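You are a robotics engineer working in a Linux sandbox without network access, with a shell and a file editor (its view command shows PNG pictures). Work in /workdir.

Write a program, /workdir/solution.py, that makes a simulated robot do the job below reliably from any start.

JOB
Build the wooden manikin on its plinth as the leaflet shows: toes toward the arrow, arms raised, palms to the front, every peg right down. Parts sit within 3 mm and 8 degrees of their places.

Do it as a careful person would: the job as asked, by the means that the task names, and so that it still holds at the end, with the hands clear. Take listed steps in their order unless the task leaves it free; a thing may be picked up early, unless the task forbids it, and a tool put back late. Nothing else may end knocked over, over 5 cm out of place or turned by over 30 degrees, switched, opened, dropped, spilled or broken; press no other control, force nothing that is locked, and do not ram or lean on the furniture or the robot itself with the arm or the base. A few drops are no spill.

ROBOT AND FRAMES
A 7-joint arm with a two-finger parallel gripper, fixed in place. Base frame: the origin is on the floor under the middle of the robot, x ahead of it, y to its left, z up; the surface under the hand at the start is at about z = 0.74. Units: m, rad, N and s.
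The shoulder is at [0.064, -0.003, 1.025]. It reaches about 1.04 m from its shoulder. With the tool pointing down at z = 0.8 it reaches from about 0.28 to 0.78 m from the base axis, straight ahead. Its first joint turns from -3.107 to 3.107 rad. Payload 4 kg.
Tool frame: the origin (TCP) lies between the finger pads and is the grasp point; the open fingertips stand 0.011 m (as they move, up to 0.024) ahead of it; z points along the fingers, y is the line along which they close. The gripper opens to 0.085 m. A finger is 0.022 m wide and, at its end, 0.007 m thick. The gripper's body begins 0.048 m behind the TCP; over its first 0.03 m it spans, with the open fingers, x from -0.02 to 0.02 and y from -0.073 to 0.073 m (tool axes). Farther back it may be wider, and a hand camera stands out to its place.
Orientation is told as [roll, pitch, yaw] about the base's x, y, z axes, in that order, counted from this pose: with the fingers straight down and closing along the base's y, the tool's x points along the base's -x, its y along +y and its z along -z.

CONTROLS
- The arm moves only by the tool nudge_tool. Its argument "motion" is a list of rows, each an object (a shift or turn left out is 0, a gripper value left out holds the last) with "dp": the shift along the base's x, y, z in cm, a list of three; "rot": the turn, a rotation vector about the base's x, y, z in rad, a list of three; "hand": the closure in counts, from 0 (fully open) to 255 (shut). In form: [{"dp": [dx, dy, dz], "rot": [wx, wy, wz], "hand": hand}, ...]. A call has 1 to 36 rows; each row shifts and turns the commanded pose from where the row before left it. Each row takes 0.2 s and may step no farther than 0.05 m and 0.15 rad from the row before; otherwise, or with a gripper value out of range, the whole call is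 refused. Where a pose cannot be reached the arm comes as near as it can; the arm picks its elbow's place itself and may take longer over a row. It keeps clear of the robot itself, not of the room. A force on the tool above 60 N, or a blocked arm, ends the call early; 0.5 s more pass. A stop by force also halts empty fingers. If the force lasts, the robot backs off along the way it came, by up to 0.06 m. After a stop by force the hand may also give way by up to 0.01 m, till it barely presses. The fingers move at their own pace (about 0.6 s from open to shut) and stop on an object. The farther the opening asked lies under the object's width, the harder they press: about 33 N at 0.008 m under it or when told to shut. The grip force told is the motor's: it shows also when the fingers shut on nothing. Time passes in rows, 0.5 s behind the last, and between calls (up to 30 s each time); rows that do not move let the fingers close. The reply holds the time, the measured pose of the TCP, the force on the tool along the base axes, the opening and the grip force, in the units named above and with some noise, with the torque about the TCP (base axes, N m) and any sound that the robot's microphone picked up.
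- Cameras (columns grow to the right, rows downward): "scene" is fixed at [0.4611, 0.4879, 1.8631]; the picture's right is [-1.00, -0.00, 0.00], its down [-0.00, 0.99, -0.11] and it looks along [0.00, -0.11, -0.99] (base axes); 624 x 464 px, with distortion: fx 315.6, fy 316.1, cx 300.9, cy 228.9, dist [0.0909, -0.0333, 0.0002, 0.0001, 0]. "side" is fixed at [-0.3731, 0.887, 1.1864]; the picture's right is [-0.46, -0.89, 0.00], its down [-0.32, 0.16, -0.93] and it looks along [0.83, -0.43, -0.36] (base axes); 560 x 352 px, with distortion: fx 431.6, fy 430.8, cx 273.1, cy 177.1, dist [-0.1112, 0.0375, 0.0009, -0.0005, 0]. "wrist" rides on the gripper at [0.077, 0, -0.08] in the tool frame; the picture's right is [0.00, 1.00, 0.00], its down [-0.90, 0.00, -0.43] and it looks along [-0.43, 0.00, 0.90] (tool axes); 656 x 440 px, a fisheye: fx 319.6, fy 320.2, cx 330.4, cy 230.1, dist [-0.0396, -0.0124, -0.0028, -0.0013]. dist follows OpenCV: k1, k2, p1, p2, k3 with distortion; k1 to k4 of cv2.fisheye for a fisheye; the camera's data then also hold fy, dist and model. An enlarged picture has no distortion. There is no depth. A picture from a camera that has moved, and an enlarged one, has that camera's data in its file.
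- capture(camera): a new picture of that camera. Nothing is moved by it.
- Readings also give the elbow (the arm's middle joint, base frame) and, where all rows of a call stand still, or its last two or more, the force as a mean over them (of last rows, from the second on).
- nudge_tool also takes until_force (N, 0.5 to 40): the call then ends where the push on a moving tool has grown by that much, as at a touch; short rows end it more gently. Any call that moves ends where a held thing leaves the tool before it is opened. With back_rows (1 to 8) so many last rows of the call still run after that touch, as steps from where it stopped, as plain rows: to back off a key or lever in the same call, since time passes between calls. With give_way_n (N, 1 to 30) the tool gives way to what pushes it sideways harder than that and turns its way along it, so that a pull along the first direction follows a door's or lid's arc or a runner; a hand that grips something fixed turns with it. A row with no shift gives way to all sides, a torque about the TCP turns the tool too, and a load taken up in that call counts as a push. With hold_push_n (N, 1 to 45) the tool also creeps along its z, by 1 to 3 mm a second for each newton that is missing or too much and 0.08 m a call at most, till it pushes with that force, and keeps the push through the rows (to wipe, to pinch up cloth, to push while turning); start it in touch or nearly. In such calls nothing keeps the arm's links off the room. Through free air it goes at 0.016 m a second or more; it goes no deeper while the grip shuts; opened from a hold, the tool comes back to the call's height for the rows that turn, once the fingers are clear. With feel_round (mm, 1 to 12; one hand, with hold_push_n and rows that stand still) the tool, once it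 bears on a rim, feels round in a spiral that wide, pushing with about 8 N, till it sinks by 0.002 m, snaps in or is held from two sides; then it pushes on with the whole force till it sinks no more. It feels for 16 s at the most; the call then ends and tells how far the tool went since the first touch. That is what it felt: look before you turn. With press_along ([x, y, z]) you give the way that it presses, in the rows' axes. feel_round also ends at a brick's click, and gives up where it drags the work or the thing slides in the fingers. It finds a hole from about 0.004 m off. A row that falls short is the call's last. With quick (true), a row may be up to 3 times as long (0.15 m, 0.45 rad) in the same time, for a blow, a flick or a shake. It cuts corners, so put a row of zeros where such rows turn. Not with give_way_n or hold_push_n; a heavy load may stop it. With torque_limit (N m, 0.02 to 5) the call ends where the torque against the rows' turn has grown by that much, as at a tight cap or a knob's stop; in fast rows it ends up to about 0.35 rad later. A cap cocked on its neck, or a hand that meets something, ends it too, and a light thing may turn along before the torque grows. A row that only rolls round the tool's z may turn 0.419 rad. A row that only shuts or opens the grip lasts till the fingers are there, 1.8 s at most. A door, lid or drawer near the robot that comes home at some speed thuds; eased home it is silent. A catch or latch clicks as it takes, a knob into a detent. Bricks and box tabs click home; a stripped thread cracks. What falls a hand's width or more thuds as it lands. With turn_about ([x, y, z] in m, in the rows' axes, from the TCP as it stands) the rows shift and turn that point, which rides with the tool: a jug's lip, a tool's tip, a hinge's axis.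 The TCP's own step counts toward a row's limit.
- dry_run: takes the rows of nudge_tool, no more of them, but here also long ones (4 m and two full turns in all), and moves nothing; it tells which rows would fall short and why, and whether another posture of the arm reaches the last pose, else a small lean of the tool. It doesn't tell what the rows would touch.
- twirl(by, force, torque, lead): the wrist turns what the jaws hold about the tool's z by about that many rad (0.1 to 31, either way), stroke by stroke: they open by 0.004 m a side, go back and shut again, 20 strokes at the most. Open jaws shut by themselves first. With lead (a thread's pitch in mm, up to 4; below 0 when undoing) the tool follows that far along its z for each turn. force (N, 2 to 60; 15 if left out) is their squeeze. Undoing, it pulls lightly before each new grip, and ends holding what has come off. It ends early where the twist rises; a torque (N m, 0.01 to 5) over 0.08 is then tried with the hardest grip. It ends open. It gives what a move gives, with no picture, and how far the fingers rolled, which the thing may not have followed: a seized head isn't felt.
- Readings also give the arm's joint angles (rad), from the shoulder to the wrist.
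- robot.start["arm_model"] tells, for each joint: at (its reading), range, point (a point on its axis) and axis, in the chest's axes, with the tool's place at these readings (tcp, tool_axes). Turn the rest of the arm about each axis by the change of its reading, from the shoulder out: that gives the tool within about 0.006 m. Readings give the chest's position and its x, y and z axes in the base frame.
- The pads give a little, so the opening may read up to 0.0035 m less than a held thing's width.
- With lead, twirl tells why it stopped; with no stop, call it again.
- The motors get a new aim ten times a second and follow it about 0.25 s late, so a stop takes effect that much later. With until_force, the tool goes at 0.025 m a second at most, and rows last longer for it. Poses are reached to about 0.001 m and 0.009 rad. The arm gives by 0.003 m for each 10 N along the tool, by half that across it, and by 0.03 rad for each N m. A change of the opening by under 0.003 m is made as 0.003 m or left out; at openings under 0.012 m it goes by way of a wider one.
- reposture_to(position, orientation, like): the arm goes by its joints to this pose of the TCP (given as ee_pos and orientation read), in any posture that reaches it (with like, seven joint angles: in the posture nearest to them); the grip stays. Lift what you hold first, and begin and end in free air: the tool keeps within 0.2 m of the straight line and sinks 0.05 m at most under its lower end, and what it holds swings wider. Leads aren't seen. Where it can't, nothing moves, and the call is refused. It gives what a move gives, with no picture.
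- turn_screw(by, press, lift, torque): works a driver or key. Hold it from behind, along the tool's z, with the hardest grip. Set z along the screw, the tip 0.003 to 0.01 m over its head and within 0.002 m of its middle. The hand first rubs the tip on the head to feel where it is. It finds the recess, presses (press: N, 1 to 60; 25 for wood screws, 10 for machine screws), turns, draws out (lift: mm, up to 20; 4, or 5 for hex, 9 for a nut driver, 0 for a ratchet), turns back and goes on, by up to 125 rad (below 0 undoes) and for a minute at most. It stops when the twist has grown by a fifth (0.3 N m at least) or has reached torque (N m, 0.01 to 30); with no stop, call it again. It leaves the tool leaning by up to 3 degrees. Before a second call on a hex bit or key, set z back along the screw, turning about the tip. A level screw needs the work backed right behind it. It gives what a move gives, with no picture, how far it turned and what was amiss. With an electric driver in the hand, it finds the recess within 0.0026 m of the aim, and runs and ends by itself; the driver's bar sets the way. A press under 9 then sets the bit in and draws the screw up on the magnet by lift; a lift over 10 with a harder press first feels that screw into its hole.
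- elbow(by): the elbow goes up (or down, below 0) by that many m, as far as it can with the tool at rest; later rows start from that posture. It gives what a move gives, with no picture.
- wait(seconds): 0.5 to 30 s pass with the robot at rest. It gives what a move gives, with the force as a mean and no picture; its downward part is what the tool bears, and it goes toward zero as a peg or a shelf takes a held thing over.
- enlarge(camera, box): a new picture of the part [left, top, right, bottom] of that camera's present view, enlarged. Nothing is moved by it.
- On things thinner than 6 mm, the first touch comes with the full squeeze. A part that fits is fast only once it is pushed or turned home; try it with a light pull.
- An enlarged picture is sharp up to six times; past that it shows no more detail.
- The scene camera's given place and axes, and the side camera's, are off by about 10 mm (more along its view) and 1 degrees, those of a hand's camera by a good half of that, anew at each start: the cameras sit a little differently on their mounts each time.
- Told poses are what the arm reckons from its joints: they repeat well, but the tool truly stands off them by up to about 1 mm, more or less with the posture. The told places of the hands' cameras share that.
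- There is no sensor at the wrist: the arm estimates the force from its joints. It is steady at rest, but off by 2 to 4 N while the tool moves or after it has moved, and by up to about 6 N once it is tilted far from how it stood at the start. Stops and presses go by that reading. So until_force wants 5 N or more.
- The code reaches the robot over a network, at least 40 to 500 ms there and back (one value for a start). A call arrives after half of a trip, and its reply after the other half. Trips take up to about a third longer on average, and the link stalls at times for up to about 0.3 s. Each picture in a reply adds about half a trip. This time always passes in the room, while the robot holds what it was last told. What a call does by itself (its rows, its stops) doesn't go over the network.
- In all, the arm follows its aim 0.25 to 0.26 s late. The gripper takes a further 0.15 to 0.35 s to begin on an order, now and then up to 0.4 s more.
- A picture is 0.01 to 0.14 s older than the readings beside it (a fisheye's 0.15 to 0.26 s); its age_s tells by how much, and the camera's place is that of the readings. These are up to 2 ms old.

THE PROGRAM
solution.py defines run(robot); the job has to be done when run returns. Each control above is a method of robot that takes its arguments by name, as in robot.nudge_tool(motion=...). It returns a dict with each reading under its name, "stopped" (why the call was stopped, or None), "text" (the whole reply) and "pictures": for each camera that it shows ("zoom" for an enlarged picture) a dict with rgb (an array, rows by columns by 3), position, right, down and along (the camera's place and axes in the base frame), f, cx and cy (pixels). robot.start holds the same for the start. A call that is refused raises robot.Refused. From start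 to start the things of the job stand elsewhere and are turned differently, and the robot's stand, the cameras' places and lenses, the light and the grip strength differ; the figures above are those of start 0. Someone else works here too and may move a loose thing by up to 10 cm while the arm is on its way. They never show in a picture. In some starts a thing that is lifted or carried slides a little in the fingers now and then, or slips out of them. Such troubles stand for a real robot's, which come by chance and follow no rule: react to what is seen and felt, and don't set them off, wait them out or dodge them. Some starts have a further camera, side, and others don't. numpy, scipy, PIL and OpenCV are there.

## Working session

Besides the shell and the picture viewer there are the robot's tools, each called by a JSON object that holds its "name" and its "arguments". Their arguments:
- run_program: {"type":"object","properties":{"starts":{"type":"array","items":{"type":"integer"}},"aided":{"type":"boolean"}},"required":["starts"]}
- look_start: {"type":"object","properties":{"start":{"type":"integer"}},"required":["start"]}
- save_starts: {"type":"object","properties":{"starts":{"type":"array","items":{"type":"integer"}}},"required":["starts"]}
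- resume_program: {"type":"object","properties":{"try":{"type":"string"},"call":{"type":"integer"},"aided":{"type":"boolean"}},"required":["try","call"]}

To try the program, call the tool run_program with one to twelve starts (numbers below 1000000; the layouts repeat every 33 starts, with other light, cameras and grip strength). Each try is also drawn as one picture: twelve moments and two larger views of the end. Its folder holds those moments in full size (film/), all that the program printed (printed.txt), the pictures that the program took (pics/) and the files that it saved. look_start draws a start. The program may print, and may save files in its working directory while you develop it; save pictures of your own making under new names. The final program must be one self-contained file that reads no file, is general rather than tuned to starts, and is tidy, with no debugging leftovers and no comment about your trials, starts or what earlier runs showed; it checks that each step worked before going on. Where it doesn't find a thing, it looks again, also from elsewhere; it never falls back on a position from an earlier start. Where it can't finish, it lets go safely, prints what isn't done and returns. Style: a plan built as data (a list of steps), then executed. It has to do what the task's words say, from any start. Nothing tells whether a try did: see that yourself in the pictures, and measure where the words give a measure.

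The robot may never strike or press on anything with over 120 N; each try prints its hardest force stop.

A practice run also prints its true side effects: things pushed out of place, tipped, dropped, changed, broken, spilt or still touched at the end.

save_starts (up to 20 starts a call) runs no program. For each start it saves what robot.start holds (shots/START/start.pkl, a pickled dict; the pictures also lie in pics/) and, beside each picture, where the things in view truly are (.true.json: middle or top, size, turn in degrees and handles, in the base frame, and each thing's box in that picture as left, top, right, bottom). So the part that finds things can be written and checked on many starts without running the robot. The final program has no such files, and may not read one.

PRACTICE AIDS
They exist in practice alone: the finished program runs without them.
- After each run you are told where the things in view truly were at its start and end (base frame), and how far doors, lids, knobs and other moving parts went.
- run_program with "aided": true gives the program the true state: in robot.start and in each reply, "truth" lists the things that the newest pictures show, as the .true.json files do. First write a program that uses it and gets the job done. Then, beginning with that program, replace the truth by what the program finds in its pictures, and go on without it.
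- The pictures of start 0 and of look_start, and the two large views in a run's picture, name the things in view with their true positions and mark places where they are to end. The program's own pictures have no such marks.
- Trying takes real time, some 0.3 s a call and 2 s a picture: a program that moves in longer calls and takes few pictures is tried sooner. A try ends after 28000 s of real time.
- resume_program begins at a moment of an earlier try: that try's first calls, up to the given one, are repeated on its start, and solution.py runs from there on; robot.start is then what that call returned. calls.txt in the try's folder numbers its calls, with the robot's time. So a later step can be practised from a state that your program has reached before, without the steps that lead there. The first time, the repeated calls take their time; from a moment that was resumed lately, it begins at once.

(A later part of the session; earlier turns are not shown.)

```bash
cd /workdir; cat dev/src/20*.py
```

```text
# ---------------------------------------------------------------- pictures

def project(lens, local):
    """Pixels of points that are given in a camera's own axes."""
    xy, z = local[..., :2], local[..., 2:]
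    if lens.get('model') == 'fisheye':
        r = np.linalg.norm(xy, axis=-1, keepdims=True) + 1e-9
        angle = np.arctan2(r, z).clip(0, 1.3)
        xy = xy / r * angle * np.polyval([*lens['dist'][::-1], 1], angle ** 2)
    else:
        xy = xy / np.maximum(z, 1e-3)
        if 'dist' in lens:
            r2 = (xy ** 2).sum(-1, keepdims=True).clip(0, 1.5)
            xy = xy * (1 + r2 * (lens['dist'][0] + r2 * lens['dist'][1]))
    return xy * (lens['f'], lens.get('fy', lens['f'])) + (lens['cx'], lens['cy'])


def told_pose(picture):
    axes = np.c_[picture['right'], picture['down'], picture['along']]
    return pose(Rotation.from_matrix(axes).as_matrix(), picture['position'])


def sample(image, pixels, outside=0):
    """An image's values at an array of pixels."""
    count = pixels.size // 2
    rows = np.resize(pixels.astype(np.float32), (count // 256 + 1, 256, 2))
    values = cv2.remap(image, rows, None, cv2.INTER_LINEAR, borderValue=(outside,) * 3)
    return values.reshape(-1, *image.shape[2:])[:count].reshape(pixels.shape[:-1] + image.shape[2:]).astype(np.float32)


def soft(x):
    return np.clip(0.5 + x, 0, 1)


def wood_map(rgb, on_table=False, on_plinth=False):
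    """How much each pixel looks like a wooden part (0 to 1), given the pixels that have the table or the plinth behind.

    Wood is warm in colour, or else burnt out; the parts are paler than the plinth.
    """
    red, green, blue = np.moveaxis(rgb.astype(np.float32), -1, 0)
    white = max(np.percentile(green[::3, ::3], 99.9), 225)
    warm = soft(((red - blue) / (red + blue + 20) - 0.11) / 0.05)
    burnt = soft((red - 0.94 * white) / 10) * soft((red - green + 7) / 6) * np.clip((green - blue) / 34, 0.55, 1)
    bright = soft((red - 0.8 * white) / 20) * soft((red - green + 8) / 8) * on_table
    wood = np.maximum.reduce([warm, burnt, bright])
    if np.any(on_plinth):
        paleness = (green / (red + 1))[on_plinth]
        wood[on_plinth] *= soft((paleness - min(np.percentile(paleness, 35), 0.72) - 0.09) / 0.04)
    return wood


def table_map(rgb):
    """1 where a pixel has the table's blue-green, else 0."""
    red, green, _ = np.moveaxis(rgb.astype(np.float32), -1, 0)
    return soft(((green - red) / (green + red + 20) - 0.075 + 0.06 * soft((green - 200) / 60)) / 0.02)


class Posture:
    """The arm at one moment. Its errors are the camera's turn and shift on its mount, and five joints' zeros."""

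    USUAL_ERRORS = np.repeat((0.012, 0.008, 0.0015), (3, 3, 5))

    def __init__(self, reply, model):
        self.told = pose(Rotation.from_euler('xyz', reply['orientation']).as_matrix() @ DOWN, reply['ee_pos'])
        self.opening = reply['opening']
        T, motions = pose(p=reply['chest position']), []
        for at, point, axis, angle in zip(model['at'], model['point'], np.array(model['axis']), reply['joint angles']):
            motions.append(np.r_[T[:3, :3] @ axis, np.cross(T[:3, :3] @ axis, self.told[:3, 3] - apply(T, point))])
            R = turn(axis * (angle - at))
            T = T @ pose(R, point - R @ point)
        self.motions = np.transpose(motions[1:6])

    def tool(self, errors):
        return moved(self.told, self.motions @ errors[6:], self.told[:3, 3])

    def camera(self, errors, mount):
        return self.tool(errors) @ pose(turn(errors[:3]), errors[3:6]) @ mount


class View:
    """A picture of the hand camera."""

    def __init__(self, picture, posture, errors):
        self.lens = {key: value for key, value in picture.items() if key != 'rgb'}
        self.rgb = cv2.GaussianBlur(picture['rgb'], (0, 0), 1.0)
        self.raw = picture['rgb']  # dev
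        self.wood = wood_map(self.rgb)
        self.size = np.array(self.rgb.shape[1::-1])
        self.posture, self.opening = posture, posture.opening
        self.hiding = []                # parts that were in the fingers when it was taken
        self.mount = inverse(posture.told) @ told_pose(picture)
        self.correct(errors)

    def correct(self, errors):
        self.errors = errors  # dev
        self.tool, self.pose = self.posture.tool(errors), self.posture.camera(errors, self.mount)
        self.eye = self.pose[:3, 3]

    def carried_to(self, tool):
        """The same picture of a held part, had it been taken at another pose of the tool."""
        view = copy.copy(self)
        view.tool, view.pose = tool, tool @ inverse(self.tool) @ self.pose
        view.eye = view.pose[:3, 3]
        return view

    def local(self, points):
        return (points - self.eye) @ self.pose[:3, :3]

    def pixels(self, points):
        return project(self.lens, self.local(points))

    def rays(self, step):
        """The lines of sight of every so many pixels, as rows by columns."""
        lens = self.lens
        at = np.dstack(np.meshgrid(*[np.arange(step // 2, n, step) for n in self.size]))
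        flat = (at - (lens['cx'], lens['cy'])) / lens['f']
        off = np.linalg.norm(flat, axis=2, keepdims=True) + 1e-9
        slopes = np.tan(np.linspace(0, 1.3, 200))
        shown = (project(lens, np.outer(slopes, X) + Z)[:, 0] - lens['cx']) / lens['f']
        return np.dstack([flat / off * np.interp(off, shown, slopes), np.ones(off.shape)]) @ self.pose[:3, :3].T

    def scale(self, point):
        """Pixels per metre at a point."""
        return self.lens['f'] / max(self.local(point)[2], 0.01)

    def covered(self, pieces, margin=0):
        """The pixels that some convex pieces cover."""
        mask = np.zeros(self.wood.shape, np.uint8)
        for piece in pieces:
            if self.local(piece)[:, 2].max() > 0.01:
                cv2.fillConvexPoly(mask, cv2.convexHull(self.pixels(piece).clip(-9999, 9999).astype(np.int32)), 1)
        return cv2.dilate(mask, np.ones((2 * margin + 1,) * 2, np.uint8)) > 0

    def unknown(self, parts=(), margin=3):
        """The pixels that tell nothing new: those of the fingers and of known parts, and the lens's dark rim."""
        pieces = [apply(self.tool, piece) for piece in gripper(self.opening)[0][:7]]
        mask = self.covered(pieces + [piece for part in parts for piece in part.pieces], margin)
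        if 'dist' in self.lens:
            rows, columns = np.indices(mask.shape)
            mask |= np.hypot(columns - self.lens['cx'], rows - self.lens['cy']) > 0.97 * self.lens['f']
        return mask

    def shows(self, points, others=()):
        """Which points lie in the picture, and neither behind the fingers nor behind other parts."""
        at = self.pixels(points)
        seen = ((at > 3) & (at < self.size - 4)).all(1)
        back = inverse(self.tool)
        for planes in gripper(self.opening)[1][:7]:
            seen &= ~crosses(planes, apply(back, self.eye), apply(back, points))
        for other in (*others, *self.hiding):
            rays = unit(points - self.eye)
            if (np.linalg.norm(np.cross(other.middle - self.eye, rays), axis=1) < other.kind.radius).any():
                back = inverse(other.pose)
                for planes in other.kind.faces:
                    seen &= ~crosses(planes + (0, 0, 0, 0.2 * MM), apply(back, self.eye), apply(back, points))
        return seen


# ---------------------------------------------------------------- fitting outlines

def outline(view, part, spacing):
    """Points on a part's outline (in its own frame), their normals in the picture, and their pieces."""
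    hulls = []
    for piece in part.kind.pieces:
        at = view.pixels(apply(part.pose, piece))
        order = cv2.convexHull(at.astype(np.float32), returnPoints=False).ravel()
        sides = np.roll(at[order], -1, 0) - at[order]
        lengths = np.linalg.norm(sides, axis=1) + 1e-9
        hulls.append((piece[order], at[order], sides, lengths, sides[:, ::-1] * (1, -1) / lengths[:, None]))
    found = []
    for k, (corners, at, sides, lengths, normals) in enumerate(hulls):
        run = np.r_[0, np.cumsum(lengths)]
        stops = np.arange(0.5, min(run[-1] / spacing, 600)) * (run[-1] / 600 if run[-1] > 600 * spacing else spacing)
        stops = stops[stops < run[-1]]
        j = np.searchsorted(run, stops) - 1
        share = ((stops - run[j]) / lengths[j])[:, None]
        here, keep = at[j] + sides[j] * share, np.ones(len(j), bool)
        for m, (_, other, _, _, outward) in enumerate(hulls):
            if m != k:
                keep &= (here @ outward.T - (other * outward).sum(1)).max(1) > 1.5
        points = corners[j] * (1 - share) + np.roll(corners, -1, 0)[j] * share
        found.append(np.c_[points, normals[j], np.full(len(j), k)][keep])
    found = np.vstack(found)
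    return found[:, :3], found[:, 3:5], found[:, 5].astype(int)


def find_edges(view, at, normals, reach, rough):
    """How many pixels along each normal the wood ends, and how clear that edge is (0 to 1)."""
    steps = np.linspace(-1.5, 1.5, 36) * reach
    grid = at[:, None] + normals[:, None] * steps[:, None]
    sums = np.cumsum(sample(view.wood if rough else view.rgb, grid), axis=1)
    fall = (2 * sums[:, 5:-6] - sums[:, :-11] - sums[:, 10:-1]) / 5
    places = (steps[5:-6] + steps[6:-5]) / 2
    if rough:
        strength = fall
    else:
        strength = np.linalg.norm(fall, axis=2)
        warmer = fall[..., 0] - fall[..., 2] > -0.1 * strength
        strength = strength * np.where(warmer, 1, 0.25) / 25
    best = (strength * np.exp(-0.6 * (places / reach) ** 2)).argmax(1)
    j = best.clip(1, len(places) - 2)
    a, b, c = (strength[np.arange(len(at)), j + k] for k in (-1, 0, 1))
    fine = np.clip((a - c) / (2 * (a - 2 * b + c) - 1e-6), -1, 1)
    return places[j] + fine * (steps[1] - steps[0]), np.clip((b - 0.15) * 1.6, 0, 1) * (best == j)


def edge_misses(view, part, reach, others=()):
    """For the visible outline: points, their pieces, the ways in which they can be seen to move,
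    how far off the picture's edges lie that way, and how clear these are."""
    scale = view.scale(part.middle)
    points, normals, pieces = outline(view, part, max(3.0, reach * scale / 3))
    points = apply(part.pose, points)
    seen = view.shows(points, others) & (points[:, 2] > TABLE - 4 * MM)
    points, normals, pieces = points[seen], normals[seen], pieces[seen]
    if not len(points):
        return points, pieces, points, np.zeros(0), np.zeros(0)
    local = view.local(points)
    misses, clear = find_edges(view, view.pixels(points), normals, max(3.0, reach * scale), reach > 2 * MM)
    ways = np.c_[normals, -(normals * local[:, :2]).sum(1) / local[:, 2]] @ view.pose[:3, :3].T
    return points, pieces, ways, misses * local[:, 2] / view.lens['f'], clear


SQUARE = np.array([(1, 1, 0), (-1, 1, 0), (-1, -1, 0), (1, -1, 0)])


def crease_votes(view, part, others, creases, turns, shifts, lift=0.0):
    """How well some straight creases of a part meet edges, for shifts in the picture by turns about its axis.

    The creases are (starts, ends); lift is how far above them the view has to be free.
    """
    starts, ends = creases
    share = np.linspace(0.15, 0.85, 7)[:, None, None]
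    points, ahead = (np.concatenate([(starts + (ends - starts) * s).reshape(-1, 3) @ turn(Z * t).T for t in turns])
                     for s in (share, share + 0.05))
    seen = view.shows(apply(part.pose, points + Z * lift), others)
    for planes in part.kind.faces:
        seen &= ~crosses(planes + (0, 0, 0, 0.25 * MM), apply(inverse(part.pose), view.eye), points + Z * lift)
    pixels = max(1.0, 0.22 * MM * view.scale(part.middle))
    at = view.pixels(apply(part.pose, points))
    normals = unit(view.pixels(apply(part.pose, ahead)) - at + 1e-9)[:, ::-1] * (pixels, -pixels)
    one, other = (sample(view.rgb, at + shifts[:, None] * pixels + side * normals) for side in (1, -1))
    contrast = np.linalg.norm(one - other, axis=2) / (np.linalg.norm(one + other, axis=2) + 60)
    votes = (np.sqrt(np.minimum(contrast, 0.25)) - 0.12) * seen
    return votes.reshape(len(shifts), len(turns), -1).sum(2), pixels


def socket_creases(socket):
    rings = [socket + SQUARE * MOUTH, socket + SQUARE * BORE - Z * CHAMFER]
    return np.vstack(rings), np.vstack([np.roll(ring, 1, 0) for ring in rings])


def facing_sockets(view, part):
    eye = apply(inverse(part.pose), view.eye)
    return [socket for socket in part.kind.sockets if unit(eye - socket)[2] > 0.3]


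def socket_misses(view, part, reach, others):
    """Like edge_misses, for the middles of the sockets that face the camera."""
    n = int(np.clip(reach, 0.8 * MM, 2.5 * MM) / (0.15 * MM))
    shifts = np.dstack(np.meshgrid(*[np.arange(-n, n + 1) * 0.7] * 2)).reshape(-1, 2)
    found = []
    for socket in facing_sockets(view, part):
        votes, pixels = crease_votes(view, part, others, socket_creases(socket), [0], shifts, 1.2 * MM)
        votes = votes[:, 0]
        peak = np.maximum(votes - 0.85 * votes.max(), 1e-9) * (np.abs(shifts - shifts[votes.argmax()]).max(1) < 1.5)
        point = apply(part.pose, socket)
        local = view.local(point)
        ways = np.c_[np.eye(2), -local[:2] / local[2]] @ view.pose[:3, :3].T
        misses = np.average(shifts, 0, peak) * pixels / view.scale(point)
        found += [np.r_[point, way, miss, 30 * np.clip(votes.max() / 4 - 1.5, 0, 1)] for way, miss in zip(ways, misses)]
    found = np.reshape(found, (-1, 8))
    return found[:, :3], None, found[:, 3:6], found[:, 6], found[:, 7]


def weights(misses, clear, reach):
    """Robust weights: an edge that lies far off counts for little."""
    spread = max(reach * 0.45, 0.15 * MM)
    return clear / (1 + (misses / spread) ** 2) ** 2 / spread ** 2 / 4


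WIDE = (9, 9, 6, 6, 4, 2.5, 2.5, 1.2, 1.2, 0.6, 0.4)
NEAR = (4, 2.5, 1.5, 1.2, 0.8, 0.5, 0.4, 0.4)
FINE = (1.5, 1, 0.6, 0.4, 0.4)


def slack(turns, shifts, axes=np.eye(3)):
    """The stiffness that lets a fit turn by so many degrees about some axes, and shift by so many mm along them."""
    both = np.kron(np.eye(2), axes)
    return both @ np.diag(np.r_[np.ones(3) * turns * DEG, np.ones(3) * shifts * MM] ** -2.0) @ both.T


def fit(part, views, others=(), reaches=NEAR, stiffness=slack(12, 20), pivot=None, sockets=False):
    """The part where its outline, and its sockets if asked, best meet the edges in some pictures.

    The search narrows through reaches (mm). The stiffness holds it at a pivot of its own, else at its middle.
    """
    start, part = part, Part(part.kind, part.pose)
    pivot = part.kind.middle if pivot is None else pivot
    for reach in np.array(reaches) * MM:
        centre = apply(part.pose, pivot)
        away = np.r_[difference(part.pose, start.pose)[0], centre - apply(start.pose, pivot)]
        H, g = stiffness + np.diag(np.repeat((0.08, reach), 3) ** -2.0), -stiffness @ away
        for view, measure in itertools.product(views, [edge_misses] + [socket_misses] * int(sockets and reach < 3 * MM)):
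            points, _, ways, misses, clear = measure(view, part, reach, others)
            J = np.c_[np.cross(points - centre, ways), ways]
            w = weights(misses, clear, reach)
            H, g = H + J.T @ (J * w[:, None]), g + J.T @ (w * misses)
        part.pose = moved(part.pose, np.linalg.solve(H, g), centre)
    return part


def support(part, views, others=(), piece=None):
    """The share of a part's visible outline, or of one piece's, that lies on an edge."""
    hits = total = 0.0
    for view in views:
        _, pieces, _, misses, clear = edge_misses(view, part, 1.0 * MM, others)
        use = slice(None) if piece is None else pieces == piece
        near = max(0.3 * MM, 1.3 / view.scale(part.middle))
        hits += (np.minimum(2 * clear, 1) * np.exp(-0.5 * (misses / near) ** 2))[use].sum()
        total += len(misses[use])
    return hits / (total + 5)


def square_scores(part, view, others, turns):
    """For some turns of a round part about its axis, how well its square socket and peg meet edges."""
    root = SQUARE * 3 * MM
    tip = root - Z * 10.1 * MM
    groups = [((np.vstack([tip, tip]), np.vstack([np.roll(tip, 1, 0), root])), 0.0)]
    groups += [(socket_creases(socket), 1.2 * MM) for socket in facing_sockets(view, part)]
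    shifts = np.array(list(itertools.product((-0.8, 0, 0.8), repeat=2)))
    return sum(crease_votes(view, part, others, creases, turns, shifts, lift)[0].max(0) for creases, lift in groups)


def squared(part, views, others=(), doubt=np.inf):
    """A round part turned about its axis as its square socket and peg show, and how clearly they do.

    doubt is how far off its present turn may be.
    """
    if part.kind.ways < 4:
        return part, np.inf
    turns = np.arange(-45, 45, 1.5) * DEG
    scores = sum(square_scores(part, view, others, turns) for view in views)
    scores = ndimage.gaussian_filter1d(scores, 1.3, mode='wrap') - 0.5 * np.minimum((turns / doubt) ** 2, 4)
    k = scores.argmax()
    a, b, c = scores[[k - 1, k, (k + 1) % len(turns)]]
    best = turns[k] + 0.75 * DEG * (a - c) / (a - 2 * b + c - 1e-9)
    lead = b - scores[np.abs(wrapped(turns - best, np.pi / 2)) > 0.2].max()
    return Part(part.kind, part.pose @ flat_pose(0, 0, 0, best)), lead


def calibrate(sightings, errors, reaches):
    """Fits the arm's errors together with the poses of (part, views) pairs; gives the errors."""
    size = 6 * len(sightings)
    for reach in np.array(reaches) * MM:
        H = np.diag(np.r_[np.tile(np.repeat((0.1, 0.02), 3), len(sightings)), Posture.USUAL_ERRORS] ** -2.0)
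        g = np.r_[np.zeros(size), -errors / Posture.USUAL_ERRORS ** 2]
        for k, (part, views) in enumerate(sightings):
            own = np.r_[6 * k:6 * k + 6, size:len(g)]
            for view in views:
                view.correct(errors)
                points, _, ways, misses, clear = edge_misses(view, part, reach)
                tool = -np.c_[np.cross(points - view.tool[:3, 3], ways), ways]
                J = np.c_[np.cross(points - part.middle, ways), ways,
                          tool @ np.kron(np.eye(2), view.tool[:3, :3]), tool @ view.posture.motions]
                w = weights(misses, clear, reach) * 100 / max(len(points), 100)
                H[np.ix_(own, own)] += J.T @ (J * w[:, None])
                g[own] += J.T @ (w * misses)
        steps = np.linalg.solve(H, g)
        for (part, _), step in zip(sightings, steps[:size].reshape(-1, 6)):
            part.pose = moved(part.pose, step, part.middle)
        errors = errors + steps[size:]
    for _, views in sightings:
        for view in views:
            view.correct(errors)
    return errors
```

```bash
cd /workdir; cat dev/src/30*.py
```

```text
# ---------------------------------------------------------------- the arm

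def about(axis, angles):
    return Rotation.from_rotvec(np.outer(angles, axis)).as_matrix()


class Linkage:
    """The arm with its elbow straight above the line from shoulder to wrist, for planning."""

    FLIP = np.diag([-1.0, -1.0, 1.0])
    LOW = np.array([-1.7, -0.18, 0.3, -2.1, 0.3, -2.88])
    HIGH = np.array([1.62, 1.6, 2.42, 2.1, 1.97, 2.88])

    def __init__(self, start):
        model = start['arm_model']
        joints = np.array(model['point'])
        self.shoulder = np.array(start['chest position']) + (joints[0, 0], joints[0, 1], joints[1, 2])
        self.upper, self.fore = np.linalg.norm(joints[[3, 5]] - joints[[1, 3]], axis=1)
        self.hand = np.linalg.norm(model['tcp'] - joints[5])

    def solve(self, poses):
        """Six joint angles for each tool pose, and by how much they keep off their limits."""
        T = np.reshape(poses, (-1, 4, 4))
        d = T[:, :3, 3] - self.hand * T[:, :3, 2] - self.shoulder
        reach, a, b = np.linalg.norm(d, axis=1), self.upper, self.fore
        swing = np.arctan2(d[:, 1], d[:, 0])
        bend = np.arccos(np.clip((reach ** 2 - a * a - b * b) / (2 * a * b), -1, 1))
        lean = np.arccos(d[:, 2] / reach) - np.arctan2(b * np.sin(bend), a + b * np.cos(bend))
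        M = (about(Z, swing) @ about(Y, lean + bend)).transpose(0, 2, 1) @ T[:, :3, :3] @ self.FLIP
        q = np.c_[swing, lean, bend, -np.arctan2(M[:, 1, 2], M[:, 0, 2]),
                  np.arccos(np.clip(M[:, 2, 2], -1, 1)), -np.arctan2(M[:, 2, 1], -M[:, 2, 0])]
        return q, np.minimum(q - self.LOW, self.HIGH - q).min(1)

    def place(self, angles):
        """Tool poses, elbows and wrists for rows of joint angles."""
        q = np.atleast_2d(angles)
        upper = about(Z, q[:, 0]) @ about(Y, q[:, 1])
        fore = upper @ about(Y, q[:, 2])
        T = np.tile(np.eye(4), (len(q), 1, 1))
        T[:, :3, :3] = fore @ about(Z, -q[:, 3]) @ about(Y, q[:, 4]) @ about(Z, -q[:, 5]) @ self.FLIP
        elbow = self.shoulder + self.upper * upper[:, :, 2]
        wrist = elbow + self.fore * fore[:, :, 2]
        T[:, :3, 3] = wrist + self.hand * T[:, :3, 2]
        return T, elbow, wrist


class Room:
    """What is known to stand where."""

    def __init__(self, linkage):
        self.linkage = linkage
        self.table = TABLE
        self.unknown_height = 0.25      # things that are not found yet stand no higher
        self.edges = np.zeros((0, 3))   # the lines that bound the table's top
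        self.leaflet = None
        self.trays = []
        self.plinth = None
        self.loose = []
        self.built = {}
        self.last_seen = {}             # for a kind of part, where one went missing

    def parts(self):
        return [*self.loose, *self.built.values()]

    def things(self, without=None):
        return [thing for thing in (self.plinth, *self.trays, *self.parts()) if thing and thing is not without]

    def lose(self, part):
        """Notes that a part is no longer where it was thought to be."""
        self.loose = [other for other in self.loose if other is not part]
        self.built = {name: other for name, other in self.built.items() if other is not part}
        self.last_seen[part.kind] = part.middle

    def after(self, name, part, goal):
        """The room as it would be with a loose part built in."""
        room = copy.copy(self)
        room.loose = [other for other in self.loose if other is not part]
        room.built = {**self.built, name: Part(part.kind, goal)}
        return room

    def inside(self, points):
        """How far points lie within the table's edges."""
        return -(points[..., :2] @ self.edges[:, :2].T + self.edges[:, 2]).max(-1, initial=-1)

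    def backed(self, eye, points):
        """Which points are seen against the table's top, and not against the floor or the leaflet."""
        landing = eye + (points - eye) * (eye[2] - TABLE) / (eye[2] - points[..., 2:])
        backed = self.inside(landing) > 4 * MM
        if self.leaflet is not None:
            backed &= ~crosses(faces(self.leaflet), eye, landing.reshape(-1, 3)).reshape(backed.shape)
        return backed

    def mark_wood(self, view):
        """Sharpens a picture's map of wood by what is known to lie behind each pixel."""
        rays = view.rays(4)
        ends = (view.eye + rays * (TABLE - view.eye[2]) / np.minimum(rays[..., 2:], -0.01)).reshape(-1, 3)
        bare, plinth = self.backed(view.eye, ends), np.zeros(len(ends), bool)
        for stand in filter(None, (*self.trays, self.plinth)):
            planes = stand.kind.faces[0] @ inverse(stand.pose)
            bare &= ~crosses(planes - (0, 0, 0, 2 * MM), view.eye, ends)
            if stand is self.plinth:
                plinth = crosses(planes - (0, 0, 0, 1.5 * MM), view.eye, ends)
        view.wood = wood_map(view.rgb, *(cv2.resize(mask.reshape(rays.shape[:2]).astype(np.float32), view.size) > 0.5
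                                         for mask in (bare, plinth)))

    def cloud(self, site=None, without=None):
        """Points on all that is in the hand's way; they lie closer together near a site."""
        points = [turned([(z, 0.07) for z in np.arange(0.7, 1.12, 0.03)]) + (*self.linkage.shoulder[:2], 0)]
        if self.leaflet is not None:
            points.append(skin(self.leaflet, 0.015))
        for thing in self.things(without):
            points.append(apply(thing.pose, thing.kind.sparse_skin))
            if site is not None:
                points.append(thing.skin[np.linalg.norm(thing.skin - site, axis=1) < 0.075])
        points = np.vstack(points)
        return points[points[:, 2] > self.table + 2 * MM]

    def forearm_gap(self, tool, cloud):
        high = cloud[cloud[:, 2] > TABLE + 0.12]
        high = high[np.hypot(high[:, 0], high[:, 1]) > 0.17]
        _, (elbow,), (wrist,) = self.linkage.place(self.linkage.solve(tool)[0])
        share = np.clip((high - wrist) @ (elbow - wrist) / self.linkage.fore ** 2, 0, 1)
        return np.linalg.norm(high - wrist - np.outer(share, elbow - wrist), axis=1).min(initial=1) - 0.07

    def gap(self, tool, shape, cloud):
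        """How far the hand and the forearm keep off the table and a cloud of points."""
        return min(shape.lowest(tool) - self.table - self.unknown_height, shape.gap(apply(inverse(tool), cloud)),
                   self.forearm_gap(tool, cloud))


def line_between(A, B, step, turn_step=0.1):
    """Poses on the straight way from A to B, without A."""
    spin, shift = difference(B, A)
    n = int(max(np.linalg.norm(shift) / step, np.linalg.norm(spin) / turn_step)) + 1
    return [pose(turn(spin * k / n) @ A[:3, :3], A[:3, 3] + shift * k / n) for k in range(1, n + 1)]


def row(shift=(0, 0, 0), spin=(0, 0, 0)):
    return {'dp': [100 * float(d) for d in shift], 'rot': [float(w) for w in spin]}


class Arm:
    SHIFT_STEP, TURN_STEP = 1 * MM, 0.5 * DEG   # the least that it moves along and about a base axis

    def __init__(self, robot, room):
        self.robot, self.room, self.linkage = robot, room, room.linkage
        self.held = None                        # the part in the fingers, in the tool's frame
        self.errors = np.zeros(11)
        self.note(robot.start)

    def note(self, reply):
        self.reply = reply
        self.posture = Posture(reply, self.robot.start['arm_model'])
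        self.opening = reply['opening']
        self.force = np.array(reply['wrist_force'])  # dev
        if self.held and self.opening < 3 * MM:
            lost, self.held = self.load, None
            self.room.lose(lost)
            raise Trouble(f'the {lost.kind.name} slipped out of the fingers')
        return reply.get('stopped')

    @property
    def tool(self):
        return self.posture.tool(self.errors)

    @property
    def load(self):
        """The part in the fingers, in the base frame."""
        return Part(self.held.kind, self.tool @ self.held.pose)

    def shape(self):
        return Shape(self.opening, self.held)

    def angles(self):
        """The present posture in the linkage's terms."""
        q = self.linkage.solve(self.tool)[0][0]
        roll = self.reply['joint angles'][6]
        q[5] = roll + wrapped(q[5] - roll)
        return q

    def nudge(self, rows, **options):
        """Runs some rows; tells why it stopped, if it did."""
        for i in range(0, len(rows), 36):
            stopped = self.note(self.robot.nudge_tool(motion=rows[i:i + 36], **options))
            if stopped:
                log('      stopped:', stopped[:90] if 'as was asked' not in stopped else 'touch', self.force)  # dev
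                return stopped
        return None

    def follow(self, poses, **options):
        return self.nudge([row(*difference(b, a)[::-1]) for a, b in zip([self.tool, *poses], poses)], **options)

    def straight(self, goal, step=0.025, **options):
        return self.follow(line_between(self.tool, goal, step), **options)

    def slide(self, shift, step=0.025, **options):
        """Shifts by whole steps, which the arm follows more exactly than other ways."""
        shift = np.round(np.asarray(shift) / self.SHIFT_STEP) * self.SHIFT_STEP
        n = int(np.ceil(np.linalg.norm(shift) / step))
        return self.nudge([row(shift / n)] * n, **options) if n else None

    def trim(self, goal, point):
        """Moves by whole steps so that a point that rides with the tool nears its place; tells whether it had to."""
        spin, shift = difference(goal, self.tool)[0], apply(goal, point) - apply(self.tool, point)
        spins = (np.round(spin / self.TURN_STEP) + list(itertools.product((-1, 0, 1), (-1, 0, 1), (0,)))) * self.TURN_STEP
        wanted = shift - np.cross(spins, self.tool[:3, :3] @ point)
        shifts = np.round(wanted / self.SHIFT_STEP) * self.SHIFT_STEP
        weight = (1, 1, 0.2, 0.025, 0.025, 0.025)
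        misses = np.linalg.norm(np.c_[wanted - shifts, spin - spins] * weight, axis=1)
        k = misses.argmin()
        if np.linalg.norm(np.r_[shift, spin] * weight) < misses[k] + 0.15 * MM:
            return False
        n = int(max(np.linalg.norm(shifts[k]) / 0.005, np.linalg.norm(spins[k]) / 0.03)) + 1
        self.nudge([row(shifts[k] / n, spins[k] / n)] * n, until_force=10)
        return True

    def settle(self, goal, point):
        for _ in range(3):
            if not self.trim(goal, point):
                break

    def route(self, goal, detour=0):
        """Tool poses, a row apart, on a way to the goal that keeps clear of the room; each detour gives another."""
        start, (end,), (margin,) = self.angles(), *self.linkage.solve(goal)
        if margin < -0.03:
            raise Trouble('a pose is out of reach')
        shape, cloud = self.shape(), self.room.cloud()
        ends = [min(self.room.gap(T, shape, cloud), 0.03) for T in (self.tool, goal)]
        lift, chance = np.eye(6)[1], np.random.default_rng(detour)
        ways = [[start - a * lift, end - b * lift]
                for a, b in sorted(itertools.product((0, 0.08, 0.18, 0.32, 0.5), repeat=2), key=sum) if detour < 2]
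        ways += [[q + chance.normal(0, 0.25, 6) - 0.3 * lift for q in (start, end)] for _ in range(120)]
        best = (-np.inf, None)
        for way in ways:
            stops = [start, *np.clip(way, np.minimum(self.linkage.LOW, start), np.maximum(self.linkage.HIGH, start)), end]
            fine = np.vstack([np.linspace(a, b, int(np.abs(b - a).max() / 0.01) + 2) for a, b in zip(stops, stops[1:])])
            poses = self.linkage.place(fine)[0]
            moves = np.diff(poses, axis=0)
            run = np.r_[0, np.cumsum(np.maximum(np.linalg.norm(moves[:, :3, 3], axis=1) / 0.04,
                                                np.linalg.norm(moves[:, :3, :3], axis=(1, 2)) / 0.17))]
            marks = np.unique(np.searchsorted(run, np.linspace(0, run[-1], int(run[-1] * 2) + 2)).clip(0, len(run) - 1))
            worst = np.inf
            for k in marks[np.argsort(np.abs(run[marks] - run[-1] / 2))]:
                wanted = min(0.03, ends[0] + 0.004 * run[k], ends[1] + 0.004 * (run[-1] - run[k]))
                worst = min(worst, self.room.gap(poses[k], shape, cloud) - wanted)
                if worst <= best[0]:
                    break
            else:
                count = int(run[-1]) + 2
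                eased = np.interp(np.arange(1, count + 3), (0, 2, count, count + 2), np.array((0, 1, count - 1, count)) * run[-1] / count)
                best = (worst, [*poses[np.searchsorted(run, eased[:-1]).clip(0, len(run) - 1)], goal])
                if worst > -0.002:
                    break
        if best[0] < -0.02:
            raise Trouble('there is no clear way')
        return best[1]

    def raise_elbow(self):
        """Brings the elbow back over the line from shoulder to wrist, with the tool at rest."""
        like = np.insert(self.angles(), 2, 0.0).tolist()
        try:
            self.note(self.robot.reposture_to(position=self.reply['ee_pos'], orientation=self.reply['orientation'], like=like))
        except self.robot.Refused:
            log('      reposture refused', like, self.reply['joint angles'])  # dev
            pass

    def travel(self, goal):
        for detour in range(4):
            if self.follow(self.route(goal, detour)):
                raise Trouble('the arm was stopped on its way')
            spin, shift = difference(goal, self.tool)
            there = np.linalg.norm(shift) < 0.01 and np.linalg.norm(spin) < 0.05
            if not there: log('      short', shift * 1e3, spin, self.reply['joint angles'], self.linkage.solve(goal)[0], self.reply['text'][-200:])  # dev
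            if abs(self.reply['joint angles'][2]) > 0.2 or not there:
                self.raise_elbow()
            if there:
                return
        raise Trouble('the arm fell short')

    def open_to(self, width):
        self.nudge([{'hand': int(round(255 * np.clip(1 - width / FULL_OPENING, 0, 1)))}])

    def rest(self, seconds=0.5):
        self.note(self.robot.wait(seconds=seconds))


class Eyes:
    """The hand camera."""

    def __init__(self, robot, arm):
        self.robot, self.arm, self.room = robot, arm, arm.room
        self.lens = robot.start['pictures']['wrist']
        self.size = np.array(self.lens['rgb'].shape[1::-1])
        self.mount = inverse(arm.posture.told) @ told_pose(self.lens)

    def view(self, picture):
        """A new picture as a view. Its place also tells the tool's, more steadily than the readings do."""
        self.arm.posture.told = told_pose(picture) @ inverse(self.mount)
        view = View(picture, self.arm.posture, self.arm.errors)
        self.room.mark_wood(view)
        return view

    def wide(self):
        self.arm.rest()
        return self.view(self.robot.capture(camera='wrist')['pictures']['wrist'])

    def close_up(self, point, size, rested=False):
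        """An enlarged picture of what lies within a size around a point."""
        if not rested:
            self.arm.rest()
        local = apply(inverse(self.arm.posture.camera(self.arm.errors, self.mount)), point)
        half = np.clip(size / 2 / np.linalg.norm(local) * self.lens['f'], 55, self.size[1] / 2)
        middle = np.clip(project(self.lens, local), half, self.size - half)
        reply = self.robot.enlarge(camera='wrist', box=[int(v) for v in (*(middle - half), *(middle + half))])
        return self.view(reply['pictures']['zoom'])

    def aimed(self, eye, target, up, above=0.0):
        """The tool pose that has the camera at a place and a target so far above the picture's middle."""
        along = unit(target - eye)
        right = unit(np.cross(along, up))
        return pose(np.c_[right, np.cross(along, right), along] @ turn(-X * above), eye) @ inverse(self.mount)

    def look_around(self, point, size, count, earlier=(), best_slant=0.5, distances=(0.24,), rolls=(None,)):
        """Pictures of a point from several sides; enlarged ones if a size is given."""
        views, cloud = [], self.room.cloud()
        others = cloud[np.linalg.norm((cloud - point)[:, :2], axis=1) > 0.04]
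        for k in range(count):
            distance, wanted_roll = distances[k % len(distances)], rolls[k % len(rolls)]
            choices = np.array(list(itertools.product((0.2, 0.5, 0.75, 1.0), np.arange(12) * np.pi / 6,
                                                      np.arange(-3, 4) * 0.6, (distance, distance + 0.08))))
            slant, side, roll, far = choices.T
            rays = np.c_[np.sin(slant) * np.cos(side), np.sin(slant) * np.sin(side), np.cos(slant)]
            tools = np.array([self.aimed(point + ray * d, point, turn(Z * (heading(point) + r)) @ X, 12 * DEG)
                              for ray, r, d in zip(rays, roll, far)])
            angles, margins = self.arm.linkage.solve(tools)
            costs = 0.15 * np.abs(angles - self.arm.angles()).max(1) + np.abs(slant - best_slant) + 4 * far
            if wanted_roll is not None:
                costs += 0.6 * np.abs(roll - wanted_roll)
            for view in (*earlier, *views):
                costs += 1.5 * np.maximum(0.8 - np.arccos(np.clip(rays @ unit(view.eye - point), -1, 1)), 0)
            hidden = [(np.linalg.norm(np.cross(others - point, ray), axis=1)[(others - point) @ ray > 0] < 0.02).any()
                      for ray in rays[::14]]
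            costs += np.repeat(hidden, 14)
            shape = self.arm.shape()
            for j in np.argsort(costs):
                if margins[j] > 0.05 and self.room.gap(tools[j], shape, cloud) > 0.025:
                    self.arm.travel(tools[j])
                    views.append(self.close_up(point, size) if size else self.wide())
                    break
        if not views:
            raise Trouble('a place cannot be looked at')
        return views
```

```bash
cd /workdir; cat dev/src/35*.py
```

```text
# ---------------------------------------------------------------- finding things

def plane_grid(middle, half, cell, z):
    """Points on a level square or rectangle, as rows by columns; x grows along a row."""
    xs, ys = (c + np.arange(-round(h / cell), round(h / cell) + 1) * cell for c, h in zip(middle, np.broadcast_to(half, 2)))
    return np.dstack([*np.meshgrid(xs, ys), np.full((len(ys), len(xs)), z)])


def disc(radius):
    return cv2.getStructuringElement(cv2.MORPH_ELLIPSE, (2 * radius + 1,) * 2)


def outer_rectangle(points):
    """The corners of the least rectangle around some points, seen from above."""
    if len(points) < 4:
        raise Trouble('the table is not in sight')
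    return cv2.boxPoints(cv2.minAreaRect(points[:, :2].astype(np.float32))).astype(float)


def table_outline(picture):
    """The corners of the table's top, from a fixed camera's picture."""
    grid = plane_grid((0.3, 0), 1.3, 0.01, TABLE)
    at = project(picture, apply(inverse(told_pose(picture)), grid))
    bare = sample(table_map(cv2.GaussianBlur(picture['rgb'], (0, 0), 1)), at) > 0.5
    bare = cv2.morphologyEx(bare.astype(np.uint8), cv2.MORPH_OPEN, disc(2))
    labels = ndimage.label(cv2.dilate(bare, disc(8)))[0] * bare
    return outer_rectangle(grid[labels == 1 + np.bincount(labels.ravel(), minlength=2)[1:].argmax()])


class Survey:
    """What wide pictures from several places agree on, over a grid along the table's sides."""

    CELL = 3 * MM

    def __init__(self, room, corners, views):
        across, along = sorted(corners[1:3] - corners[:2], key=np.linalg.norm)
        middle = corners.mean(0)
        self.frame = flat_pose(*middle, 0, heading(across * np.sign(across @ middle)))
        self.grid = apply(self.frame, plane_grid((0, 0), np.linalg.norm([across, along], axis=1) / 2 + 0.04, self.CELL, TABLE))
        self.room, self.views = room, views
        self.top = room.inside(self.grid) > 0

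    def looks(self, points, maps, backed=False):
        """What each view's map shows at some points; nan where it tells nothing."""
        found = []
        for view, image in zip(self.views, maps):
            values = sample(np.where(view.unknown(self.room.parts()), np.nan, image), view.pixels(points), np.nan)
            told = np.linalg.norm(points - view.eye, axis=-1) < 0.75
            if backed:
                told[told] = self.room.backed(view.eye, points[told])
            found.append(np.where(told, values, np.nan))
        return np.array(found)

    def covered(self, height=0.0):
        """For each cell, 0 if a view sees the bare table through it at a height, 1 if none does, else nan."""
        return 1 - np.fmax.reduce(self.looks(self.grid + Z * height, [table_map(view.rgb) for view in self.views]))

    def table(self):
        """The corners of the table's top."""
        found = cv2.morphologyEx((self.covered() < 0.5).astype(np.uint8), cv2.MORPH_OPEN, disc(4))
        return outer_rectangle(self.grid[found > 0])

    def rectangle(self, filled, size, angles, open_back=False):
        """The pose of the rectangle that is best filled and has an empty border, and how well."""
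        best = (-np.inf, None)
        inner = np.round(np.array(size) / self.CELL / 2).astype(int) * 2 + 1
        stencil = np.full(inner[::-1] + 10, -1.0, np.float32)
        stencil[5:-5, 5:-5] = 1
        if open_back:
            stencil[:, -5:] = 0
        stencil = np.where(stencil > 0, 1 / (stencil > 0).sum(), stencil / (stencil < 0).sum())
        reach = int(np.hypot(*stencil.shape) / 2) + 1
        for angle in angles:
            warp = cv2.getRotationMatrix2D((stencil.shape[1] // 2, stencil.shape[0] // 2), -angle / DEG, 1)
            warp[:, 2] += reach - np.array(stencil.shape[::-1]) // 2
            scores = cv2.filter2D(filled.astype(np.float32), -1, cv2.warpAffine(stencil, warp, (2 * reach + 1,) * 2),
                                  borderType=cv2.BORDER_CONSTANT)
            cell = np.unravel_index(scores.argmax(), scores.shape)
            if scores[cell] > best[0]:
                best = (scores[cell], flat_pose(*self.grid[cell][:2], TABLE, heading(self.frame[:3, 0]) + angle))
        return best[::-1]

    def plinth(self):
        wood = self.looks(self.grid + Z * PLINTH_HEIGHT, [wood_map(view.rgb) for view in self.views])
        filled = np.nansum(wood, 0) / np.maximum(np.isfinite(wood).sum(0), 2) * self.top
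        place, score = self.rectangle(filled, np.ptp(PLINTH.corners, axis=0)[:2], np.arange(0, 180, 4) * DEG)
        if score < 0.45:
            raise Trouble('the plinth is not in sight')
        return Part(PLINTH, shifted(place, Z * PLINTH_HEIGHT))

    def leaflet(self):
        """The corners of the leaflet's stand, which is the one wide thing on the table."""
        filled = np.nan_to_num(self.covered(), nan=0.3) * self.top
        found = [self.rectangle(filled * (apply(inverse(self.frame), self.grid)[..., 0] * np.cos(way) > -0.05),
                                (0.15, 0.43), way + np.arange(-30, 31, 1.5) * DEG, True) for way in (0, np.pi)]
        place, score = max(found, key=lambda f: f[1])
        log('leaflet', [round(float(f[1]), 2) for f in found], place[:2, 3], heading(place[:3, 0]) / DEG)  # dev
        return apply(place @ flat_pose(-0.075, 0, 0), LEAFLET) if score > 0.35 else None

    def under(self, solids):
        """The cells under some convex solids, given by their corners."""
        mask = np.zeros(self.top.shape, np.uint8)
        for corners in solids:
            cells = apply(inverse(self.frame), corners)[:, :2] / self.CELL + np.array(mask.shape[::-1]) // 2
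            cv2.fillConvexPoly(mask, cv2.convexHull(np.round(cells).astype(np.int32)), 1)
        return mask > 0

    def trays(self):
        """The trays; where the pictures tell nothing, they stay as they were known."""
        room, trays = self.room, []
        filled = self.covered(TRAY_HEIGHT - 2 * MM)
        filled = np.where(np.isnan(filled), self.under(tray.pieces[0] for tray in room.trays), filled) * self.top
        filled[self.under(solid for solid in (room.plinth.pieces[0], room.leaflet) if solid is not None)] = 0
        while len(trays) < len(TRAYS):
            kinds = [kind for kind in TRAYS if all(tray.kind is not kind for tray in trays)]
            found = [self.rectangle(filled, np.ptp(kind.corners, axis=0)[:2], np.arange(0, 180, 2) * DEG) for kind in kinds]
            kind, (place, score) = max(zip(kinds, found), key=lambda f: f[1][1])
            if score < 0.4:
                break
            tray = Part(kind, shifted(place, Z * (room.table - TABLE + TRAY_HEIGHT)))
            trays.append(fit(tray, self.views, room.parts(), (2,) * 6, slack((0.01, 0.01, 3), (5, 5, 0.01))))
            log('  ', kind.name, '%.2f' % score, trays[-1].middle * 1e3, (trays[-1].middle - tray.middle) * 1e3)  # dev
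            filled[self.under(tray.pieces)] = 0
        return trays

    def wood(self, points=None):
        """Of some points, else of all over the table, those where unknown wood seems to be, and how sure each is."""
        if points is None:
            points = np.vstack([self.grid[self.top] + Z * height for height in np.arange(4, 60, 6) * MM])
        wood = np.minimum(1.2 * self.looks(points, [view.wood for view in self.views], True), 1)
        agreed = np.nansum(wood, 0) / np.maximum(np.isfinite(wood).sum(0) + 0.4, 2.4)
        return points[agreed > 0.5], agreed[agreed > 0.5] ** 4


def heaps(points, shares, known, tried):
    """The middles and weights of the heaps of wood that neither a known part nor a tried place accounts for."""
    free = np.ones(len(points), bool)
    for part in known:
        free &= cKDTree(part.skin).query(points, distance_upper_bound=0.01)[0] > 0.007
    for spot in tried:
        free &= np.linalg.norm((points - spot)[:, :2], axis=1) > 0.024
    points, shares, found = points[free], shares[free], []
    while len(points) and len(found) < 30:
        tree = cKDTree(points[:, :2])
        seeds = thinned(points[:, :2], 0.008)
        weight = [shares[near].sum() for near in tree.query_ball_point(seeds, 0.018)]
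        if max(weight) < 2:
            break
        middle = seeds[np.argmax(weight)]
        for _ in range(3):
            near = tree.query_ball_point(middle, 0.025)
            middle = np.average(points[near, :2], 0, shares[near])
        found.append((np.r_[middle, TABLE + 0.024], max(weight)))
        far = np.linalg.norm(points[:, :2] - middle, axis=1) > 0.03
        points, shares = points[far], shares[far]
    return found


def likely_poses(kind, every_way):
    ups = [Z] + [up for up in kind.rests if up[2] < 0.999]
    if every_way:
        ups = [turn(Z * b) @ turn(Y * a) @ Z for a in np.arange(22, 170, 22) * DEG
               for b in np.arange(0, 2 * np.pi / kind.ways ** (2 if kind.ways == 4 else 1), 0.42 / np.sin(a))]
    for up in ups:
        span = 2 * np.pi / (kind.ways ** (4 if kind.ways == 4 else 1) if abs(up[2]) > 0.999 else 1)
        yield [(up, yaw) for yaw in np.arange(0, span, 15 * DEG)]


def identify(spot, views, room, kinds, every_way):
    """The part near a spot that best accounts for the wood in some pictures, and its support."""
    cell, z, size, play = 1.5 * MM, TABLE + 0.02, 56, 20
    grid, known = plane_grid(spot[:2], (size + play) * cell, cell, z), room.things()
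    evidence = [sample(np.where(view.unknown(room.parts()), 0, 2 * view.wood - 1).astype(np.float32), view.pixels(grid))
                for view in views]
    evidence = [np.where(room.backed(view.eye, grid), wood, np.minimum(wood, 0)) for view, wood in zip(views, evidence)]
    slants = [(spot - view.eye)[:2] / (view.eye[2] - z) / cell for view in views]

    def scores(part):
        maps = []
        for view, wood in zip(views, evidence):
            shade = np.zeros((2 * size + 1,) * 2, np.uint8)
            for piece in part.pieces:
                flat = view.eye[:2] + (piece - view.eye)[:, :2] * (z - view.eye[2]) / (piece[:, 2:] - view.eye[2])
                cv2.fillConvexPoly(shade, cv2.convexHull((((flat - spot[:2]) / cell + size) * 8).astype(np.int32)), 1, shift=3)
            x, y, w, h = cv2.boundingRect(shade)
            maps.append(cv2.matchTemplate(wood[y:y + h + 2 * play, x:x + w + 2 * play],
                                          shade[y:y + h, x:x + w].astype(np.float32), cv2.TM_CCORR)
                        if w else np.zeros((2 * play + 1,) * 2))
        return maps

    guesses = []
    for kind in kinds:
        for family in likely_poses(kind, every_way):
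            found = []
            for up, yaw in family:
                part = Part(kind, kind.resting(up, yaw, *spot[:2]))
                maps = scores(part)
                for rise in (0, 6.5 * MM, TRAY_HEIGHT):
                    total = sum(np.roll(m, -np.round(slant * rise)[::-1].astype(int), (0, 1)) for m, slant in zip(maps, slants))
                    row, column = np.unravel_index(total.argmax(), total.shape)
                    found.append((total.max(), yaw, shifted(part.pose, ((column - play) * cell, (row - play) * cell, rise))))
            first = max(found, key=lambda f: f[0])
            other = max(found, key=lambda f: f[0] - 1e6 * (abs(wrapped(f[1] - first[1])) < 1.0))
            lowest = max(found[::3], key=lambda f: f[0])
            guesses += [(f[0], Part(kind, f[2])) for f in {id(f): f for f in (first, other, lowest)}.values()]
    guesses.sort(key=lambda guess: -guess[0])
    best = (0, None, 0)
    for score, guess in guesses[:16]:
        if score < max(0.6 * guesses[0][0], 40):
            break
        part = fit(guess, views, known, WIDE[2:], slack(30, 20))
        share = support(part, views, known)
        merit = sum(m[play, play] for m in scores(part)) * share ** 2
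        if merit > best[0] and abs(part.skin[:, 2].min() - TABLE - 0.012) < 0.018:
            best = (merit, part, share)
    return best[1:]


def arrow_forward(plinth, views):
    """The plinth turned so that its arrow lies where the pictures show something white."""
    patch = ARROW.mean(0) + (ARROW - ARROW.mean(0)) * 0.4

    def whiteness(T):
        spot, beside = (apply(T, patch + X * x) for x in (0, 0.03))
        return np.median([np.log((sample(view.rgb, view.pixels(spot))[..., 2].mean() + 10)
                                 / (sample(view.rgb, view.pixels(beside))[..., 2].mean() + 10)) for view in views])

    log('arrow', whiteness(plinth.pose), whiteness(plinth.pose @ flat_pose(0, 0, 0, np.pi)))  # dev
    return Part(PLINTH, max(plinth.pose, plinth.pose @ flat_pose(0, 0, 0, np.pi), key=whiteness))


class Finder:
    """Fills the room's picture of what stands where, and mends it when things have moved."""

    SURE = 0.6

    def __init__(self, robot, eyes, wanted):
        self.eyes, self.arm, self.room, self.wanted = eyes, eyes.arm, eyes.room, wanted
        self.corners = table_outline(robot.start['pictures']['scene'])
        self.sightings = []
        self.surveys = 0

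    def missing(self):
        """The kinds of the parts whose places are not known."""
        found = [part.kind for part in (*self.room.parts(), self.arm.held) if part]
        return [kind for kind in KINDS if found.count(kind) < self.wanted.count(kind)]

    def wide_views(self):
        """Pictures from two arcs over the table, each time from somewhat other places."""
        across = min(self.corners[1:3] - self.corners[:2], key=np.linalg.norm)
        ahead = heading(across * np.sign(across @ self.corners.mean(0)))
        aside = (0, 13, -13)[self.surveys % 3]
        stations = [(0.56, a + aside, 0.1) for a in (-54, -27, 0, 27, 54)] + [(0.42, a + aside, -0.1) for a in (45, 15, -15, -45)]
        side = np.sign(wrapped(heading(self.arm.tool[:3, 3]) - ahead)) or 1
        self.surveys += 1
        views, cloud = [], self.room.cloud()
        for radius, angle, lean in stations:
            out = turn(Z * (ahead - side * angle * DEG)) @ X
            for height in (1.17, 1.23, 1.29):
                eye = out * radius + Z * height
                tool = self.eyes.aimed(eye, eye - Z + out * lean, out)
                if self.arm.linkage.solve(tool)[1][0] > 0 and self.room.gap(tool, self.arm.shape(), cloud) > 0.02:
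                    self.arm.travel(tool)
                    views.append(self.eyes.wide())
                    break
        return views

    def find_plinth(self, survey):
        """Finds the plinth, and on it how the camera sits."""
        self.room.plinth, plinth = None, survey.plinth()
        views = self.eyes.look_around(plinth.middle, 0.23, 7, distances=(0.36, 0.2), rolls=(0, 1.5, 1.5, 0, -1.5, -1.5, 0))
        errors = calibrate([(plinth, views)], self.arm.errors, np.repeat((20, 14, 9, 6, 3, 2, 2, 1.5, 1, 0.6), 2))
        keep('plinth', (plinth.pose, views))  # dev
        log('plinth', plinth.pose[:3, 3] * 1e3, 'support %.2f' % support(plinth, views), errors * 1e3)  # dev
        if support(plinth, views) < 0.35:
            raise Trouble('the plinth is not where it seemed to be')
        self.arm.errors = errors
        self.room.plinth = arrow_forward(plinth, views)
        self.room.table = plinth.pose[2, 3] - PLINTH_HEIGHT
        self.sightings = [(self.room.plinth, views)]

    def map_table(self, views):
        """Finds the table's edges and the leaflet."""
        for view in views:
            view.correct(self.arm.errors)
        self.room.edges = ConvexHull(Survey(self.room, self.corners, views).table()).equations
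        survey = Survey(self.room, self.corners, views)
        self.room.leaflet = survey.leaflet()
        self.room.unknown_height = 0.09
        return survey

    def examine(self, spot):
        """Looks closely at a place, and notes the missing part that is there, if one is."""
        views = self.eyes.look_around(spot, 0.14, 3)
        for again in (False, True):
            part, share = identify(spot, views, self.room, self.missing(), False)
            if part and share < 0.72:
                part, share = max((part, share), identify(part.middle, views, self.room, self.missing(), True), key=lambda f: f[1])
            log('   spot', spot[:2] * 1e3, *((part.kind.name, part.middle * 1e3, '%.2f' % share) if part else ()))  # dev
            if not part or share < 0.3 or (share > self.SURE and np.linalg.norm((part.middle - spot)[:2]) < 0.03) or again:
                break
            spot = part.middle
            views += self.eyes.look_around(spot, 0.14, 2, views)
        if not part or share < (self.SURE if len(views) <= 3 else 0.5):
            keep('miss', (spot, views))  # dev
            return None
        others = self.room.things()
        for _ in range(3):
            part, lead = squared(fit(part, views, others, FINE), views, others)
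            if lead > 3.5:
                break
            views += self.eyes.look_around(part.pose[:3, 3], 0.09, 2, views, 0.95, (0.2,))
        log('        lead %.1f' % lead, 'tilt %.0f' % (np.arccos(part.pose[2, 2]) / DEG))  # dev
        self.room.loose.append(part)
        if self.sightings:
            self.sightings.append((part, views))
            self.arm.errors = calibrate(self.sightings, self.arm.errors, (1.5, 1, 0.6))
        return part

    def search(self, survey):
        """Finds the trays in a survey, and looks at its heaps of wood until no part is missing."""
        self.room.trays = survey.trays()
        for view in survey.views:
            self.room.mark_wood(view)
        points, tried = None, []
        while self.missing() and len(tried) < 20:
            points, shares = survey.wood(points)
            found = heaps(points, shares, self.room.parts(), tried)
            if not found:
                break
            spot = min(found, key=lambda f: np.linalg.norm(f[0] - self.arm.tool[:3, 3]) + 12 / f[1])[0]
            log('  heap', [int(f[1]) for f in found if f[0] is spot])  # dev
            if not self.examine(spot):
                tried.append(spot)

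    def explore(self):
        """Finds the table, the plinth, the trays and all parts."""
        for _ in range(3):
            try:
                views = self.wide_views()
                keep('wide', (self.corners, views))  # dev
                if not self.room.plinth:
                    self.find_plinth(self.map_table(views))
                self.search(self.map_table(views))
            except Trouble as trouble:
                print('While looking around,', trouble)
                log('explore trouble', trouble)  # dev
            if not self.missing():
                break
        if not self.room.plinth:
            raise Trouble('the plinth was not found')
        self.arm.errors = calibrate(self.sightings, self.arm.errors, (1.5, 1, 0.6, 0.6, 0.5))
        self.room.table = self.room.plinth.pose[2, 3] - PLINTH_HEIGHT
        keep('sight', self.sightings)  # dev
        self.sightings = None
        self.room.unknown_height = 0.0

    def find_again(self, kind):
        """Looks for a part that is not where it was: first around that place, then over the whole table."""
        near = np.r_[self.room.last_seen.get(kind, self.room.plinth.middle)[:2], TABLE]
        for k in range(4):
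            views = self.wide_views() if k % 2 else self.eyes.look_around(near, None, 4 + k, distances=(0.33,))
            keep('again', (self.corners, views))  # dev
            self.search(Survey(self.room, self.corners, views))
            if kind not in self.missing():
                return
        raise Trouble(f'a {kind.name} is not to be found')

    def follow_plinth(self):
        """Checks where the plinth stands; if it has been moved, the figure has gone with it."""
        room, before = self.room, self.room.plinth
        level = slack((0.2, 0.2, 5), (10, 10, 0.2))
        views = self.eyes.look_around(before.middle, 0.23, 2, distances=(0.3,))
        seen = fit(before, views, room.things(before), (2, 2, 2, 1.5, 1, 0.6), level)
        log('   plinth', (seen.middle - before.middle) * 1e3, '%.2f' % support(seen, views, room.things(before)))  # dev
        if support(seen, views, room.things(before)) < 0.35:
            room.unknown_height = max(part.skin[:, 2].max() for part in (before, *room.built.values())) - room.table
            try:
                room.plinth = None
                seen = Survey(room, self.corners, self.wide_views()).plinth()
                views = self.eyes.look_around(seen.middle, 0.26, 3, distances=(max(0.3, room.unknown_height + 0.17),))
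                seen = fit(Part(PLINTH, shifted(seen.pose, Z * (room.table - TABLE))), views, (), WIDE, level)
            finally:
                room.plinth, room.unknown_height = before, 0.0
            if support(seen, views) < 0.3:
                raise Trouble('the plinth is not to be found')
            seen = arrow_forward(seen, views)
        motion = seen.pose @ inverse(before.pose)
        for part in (before, *room.built.values()):
            part.pose = motion @ part.pose
```

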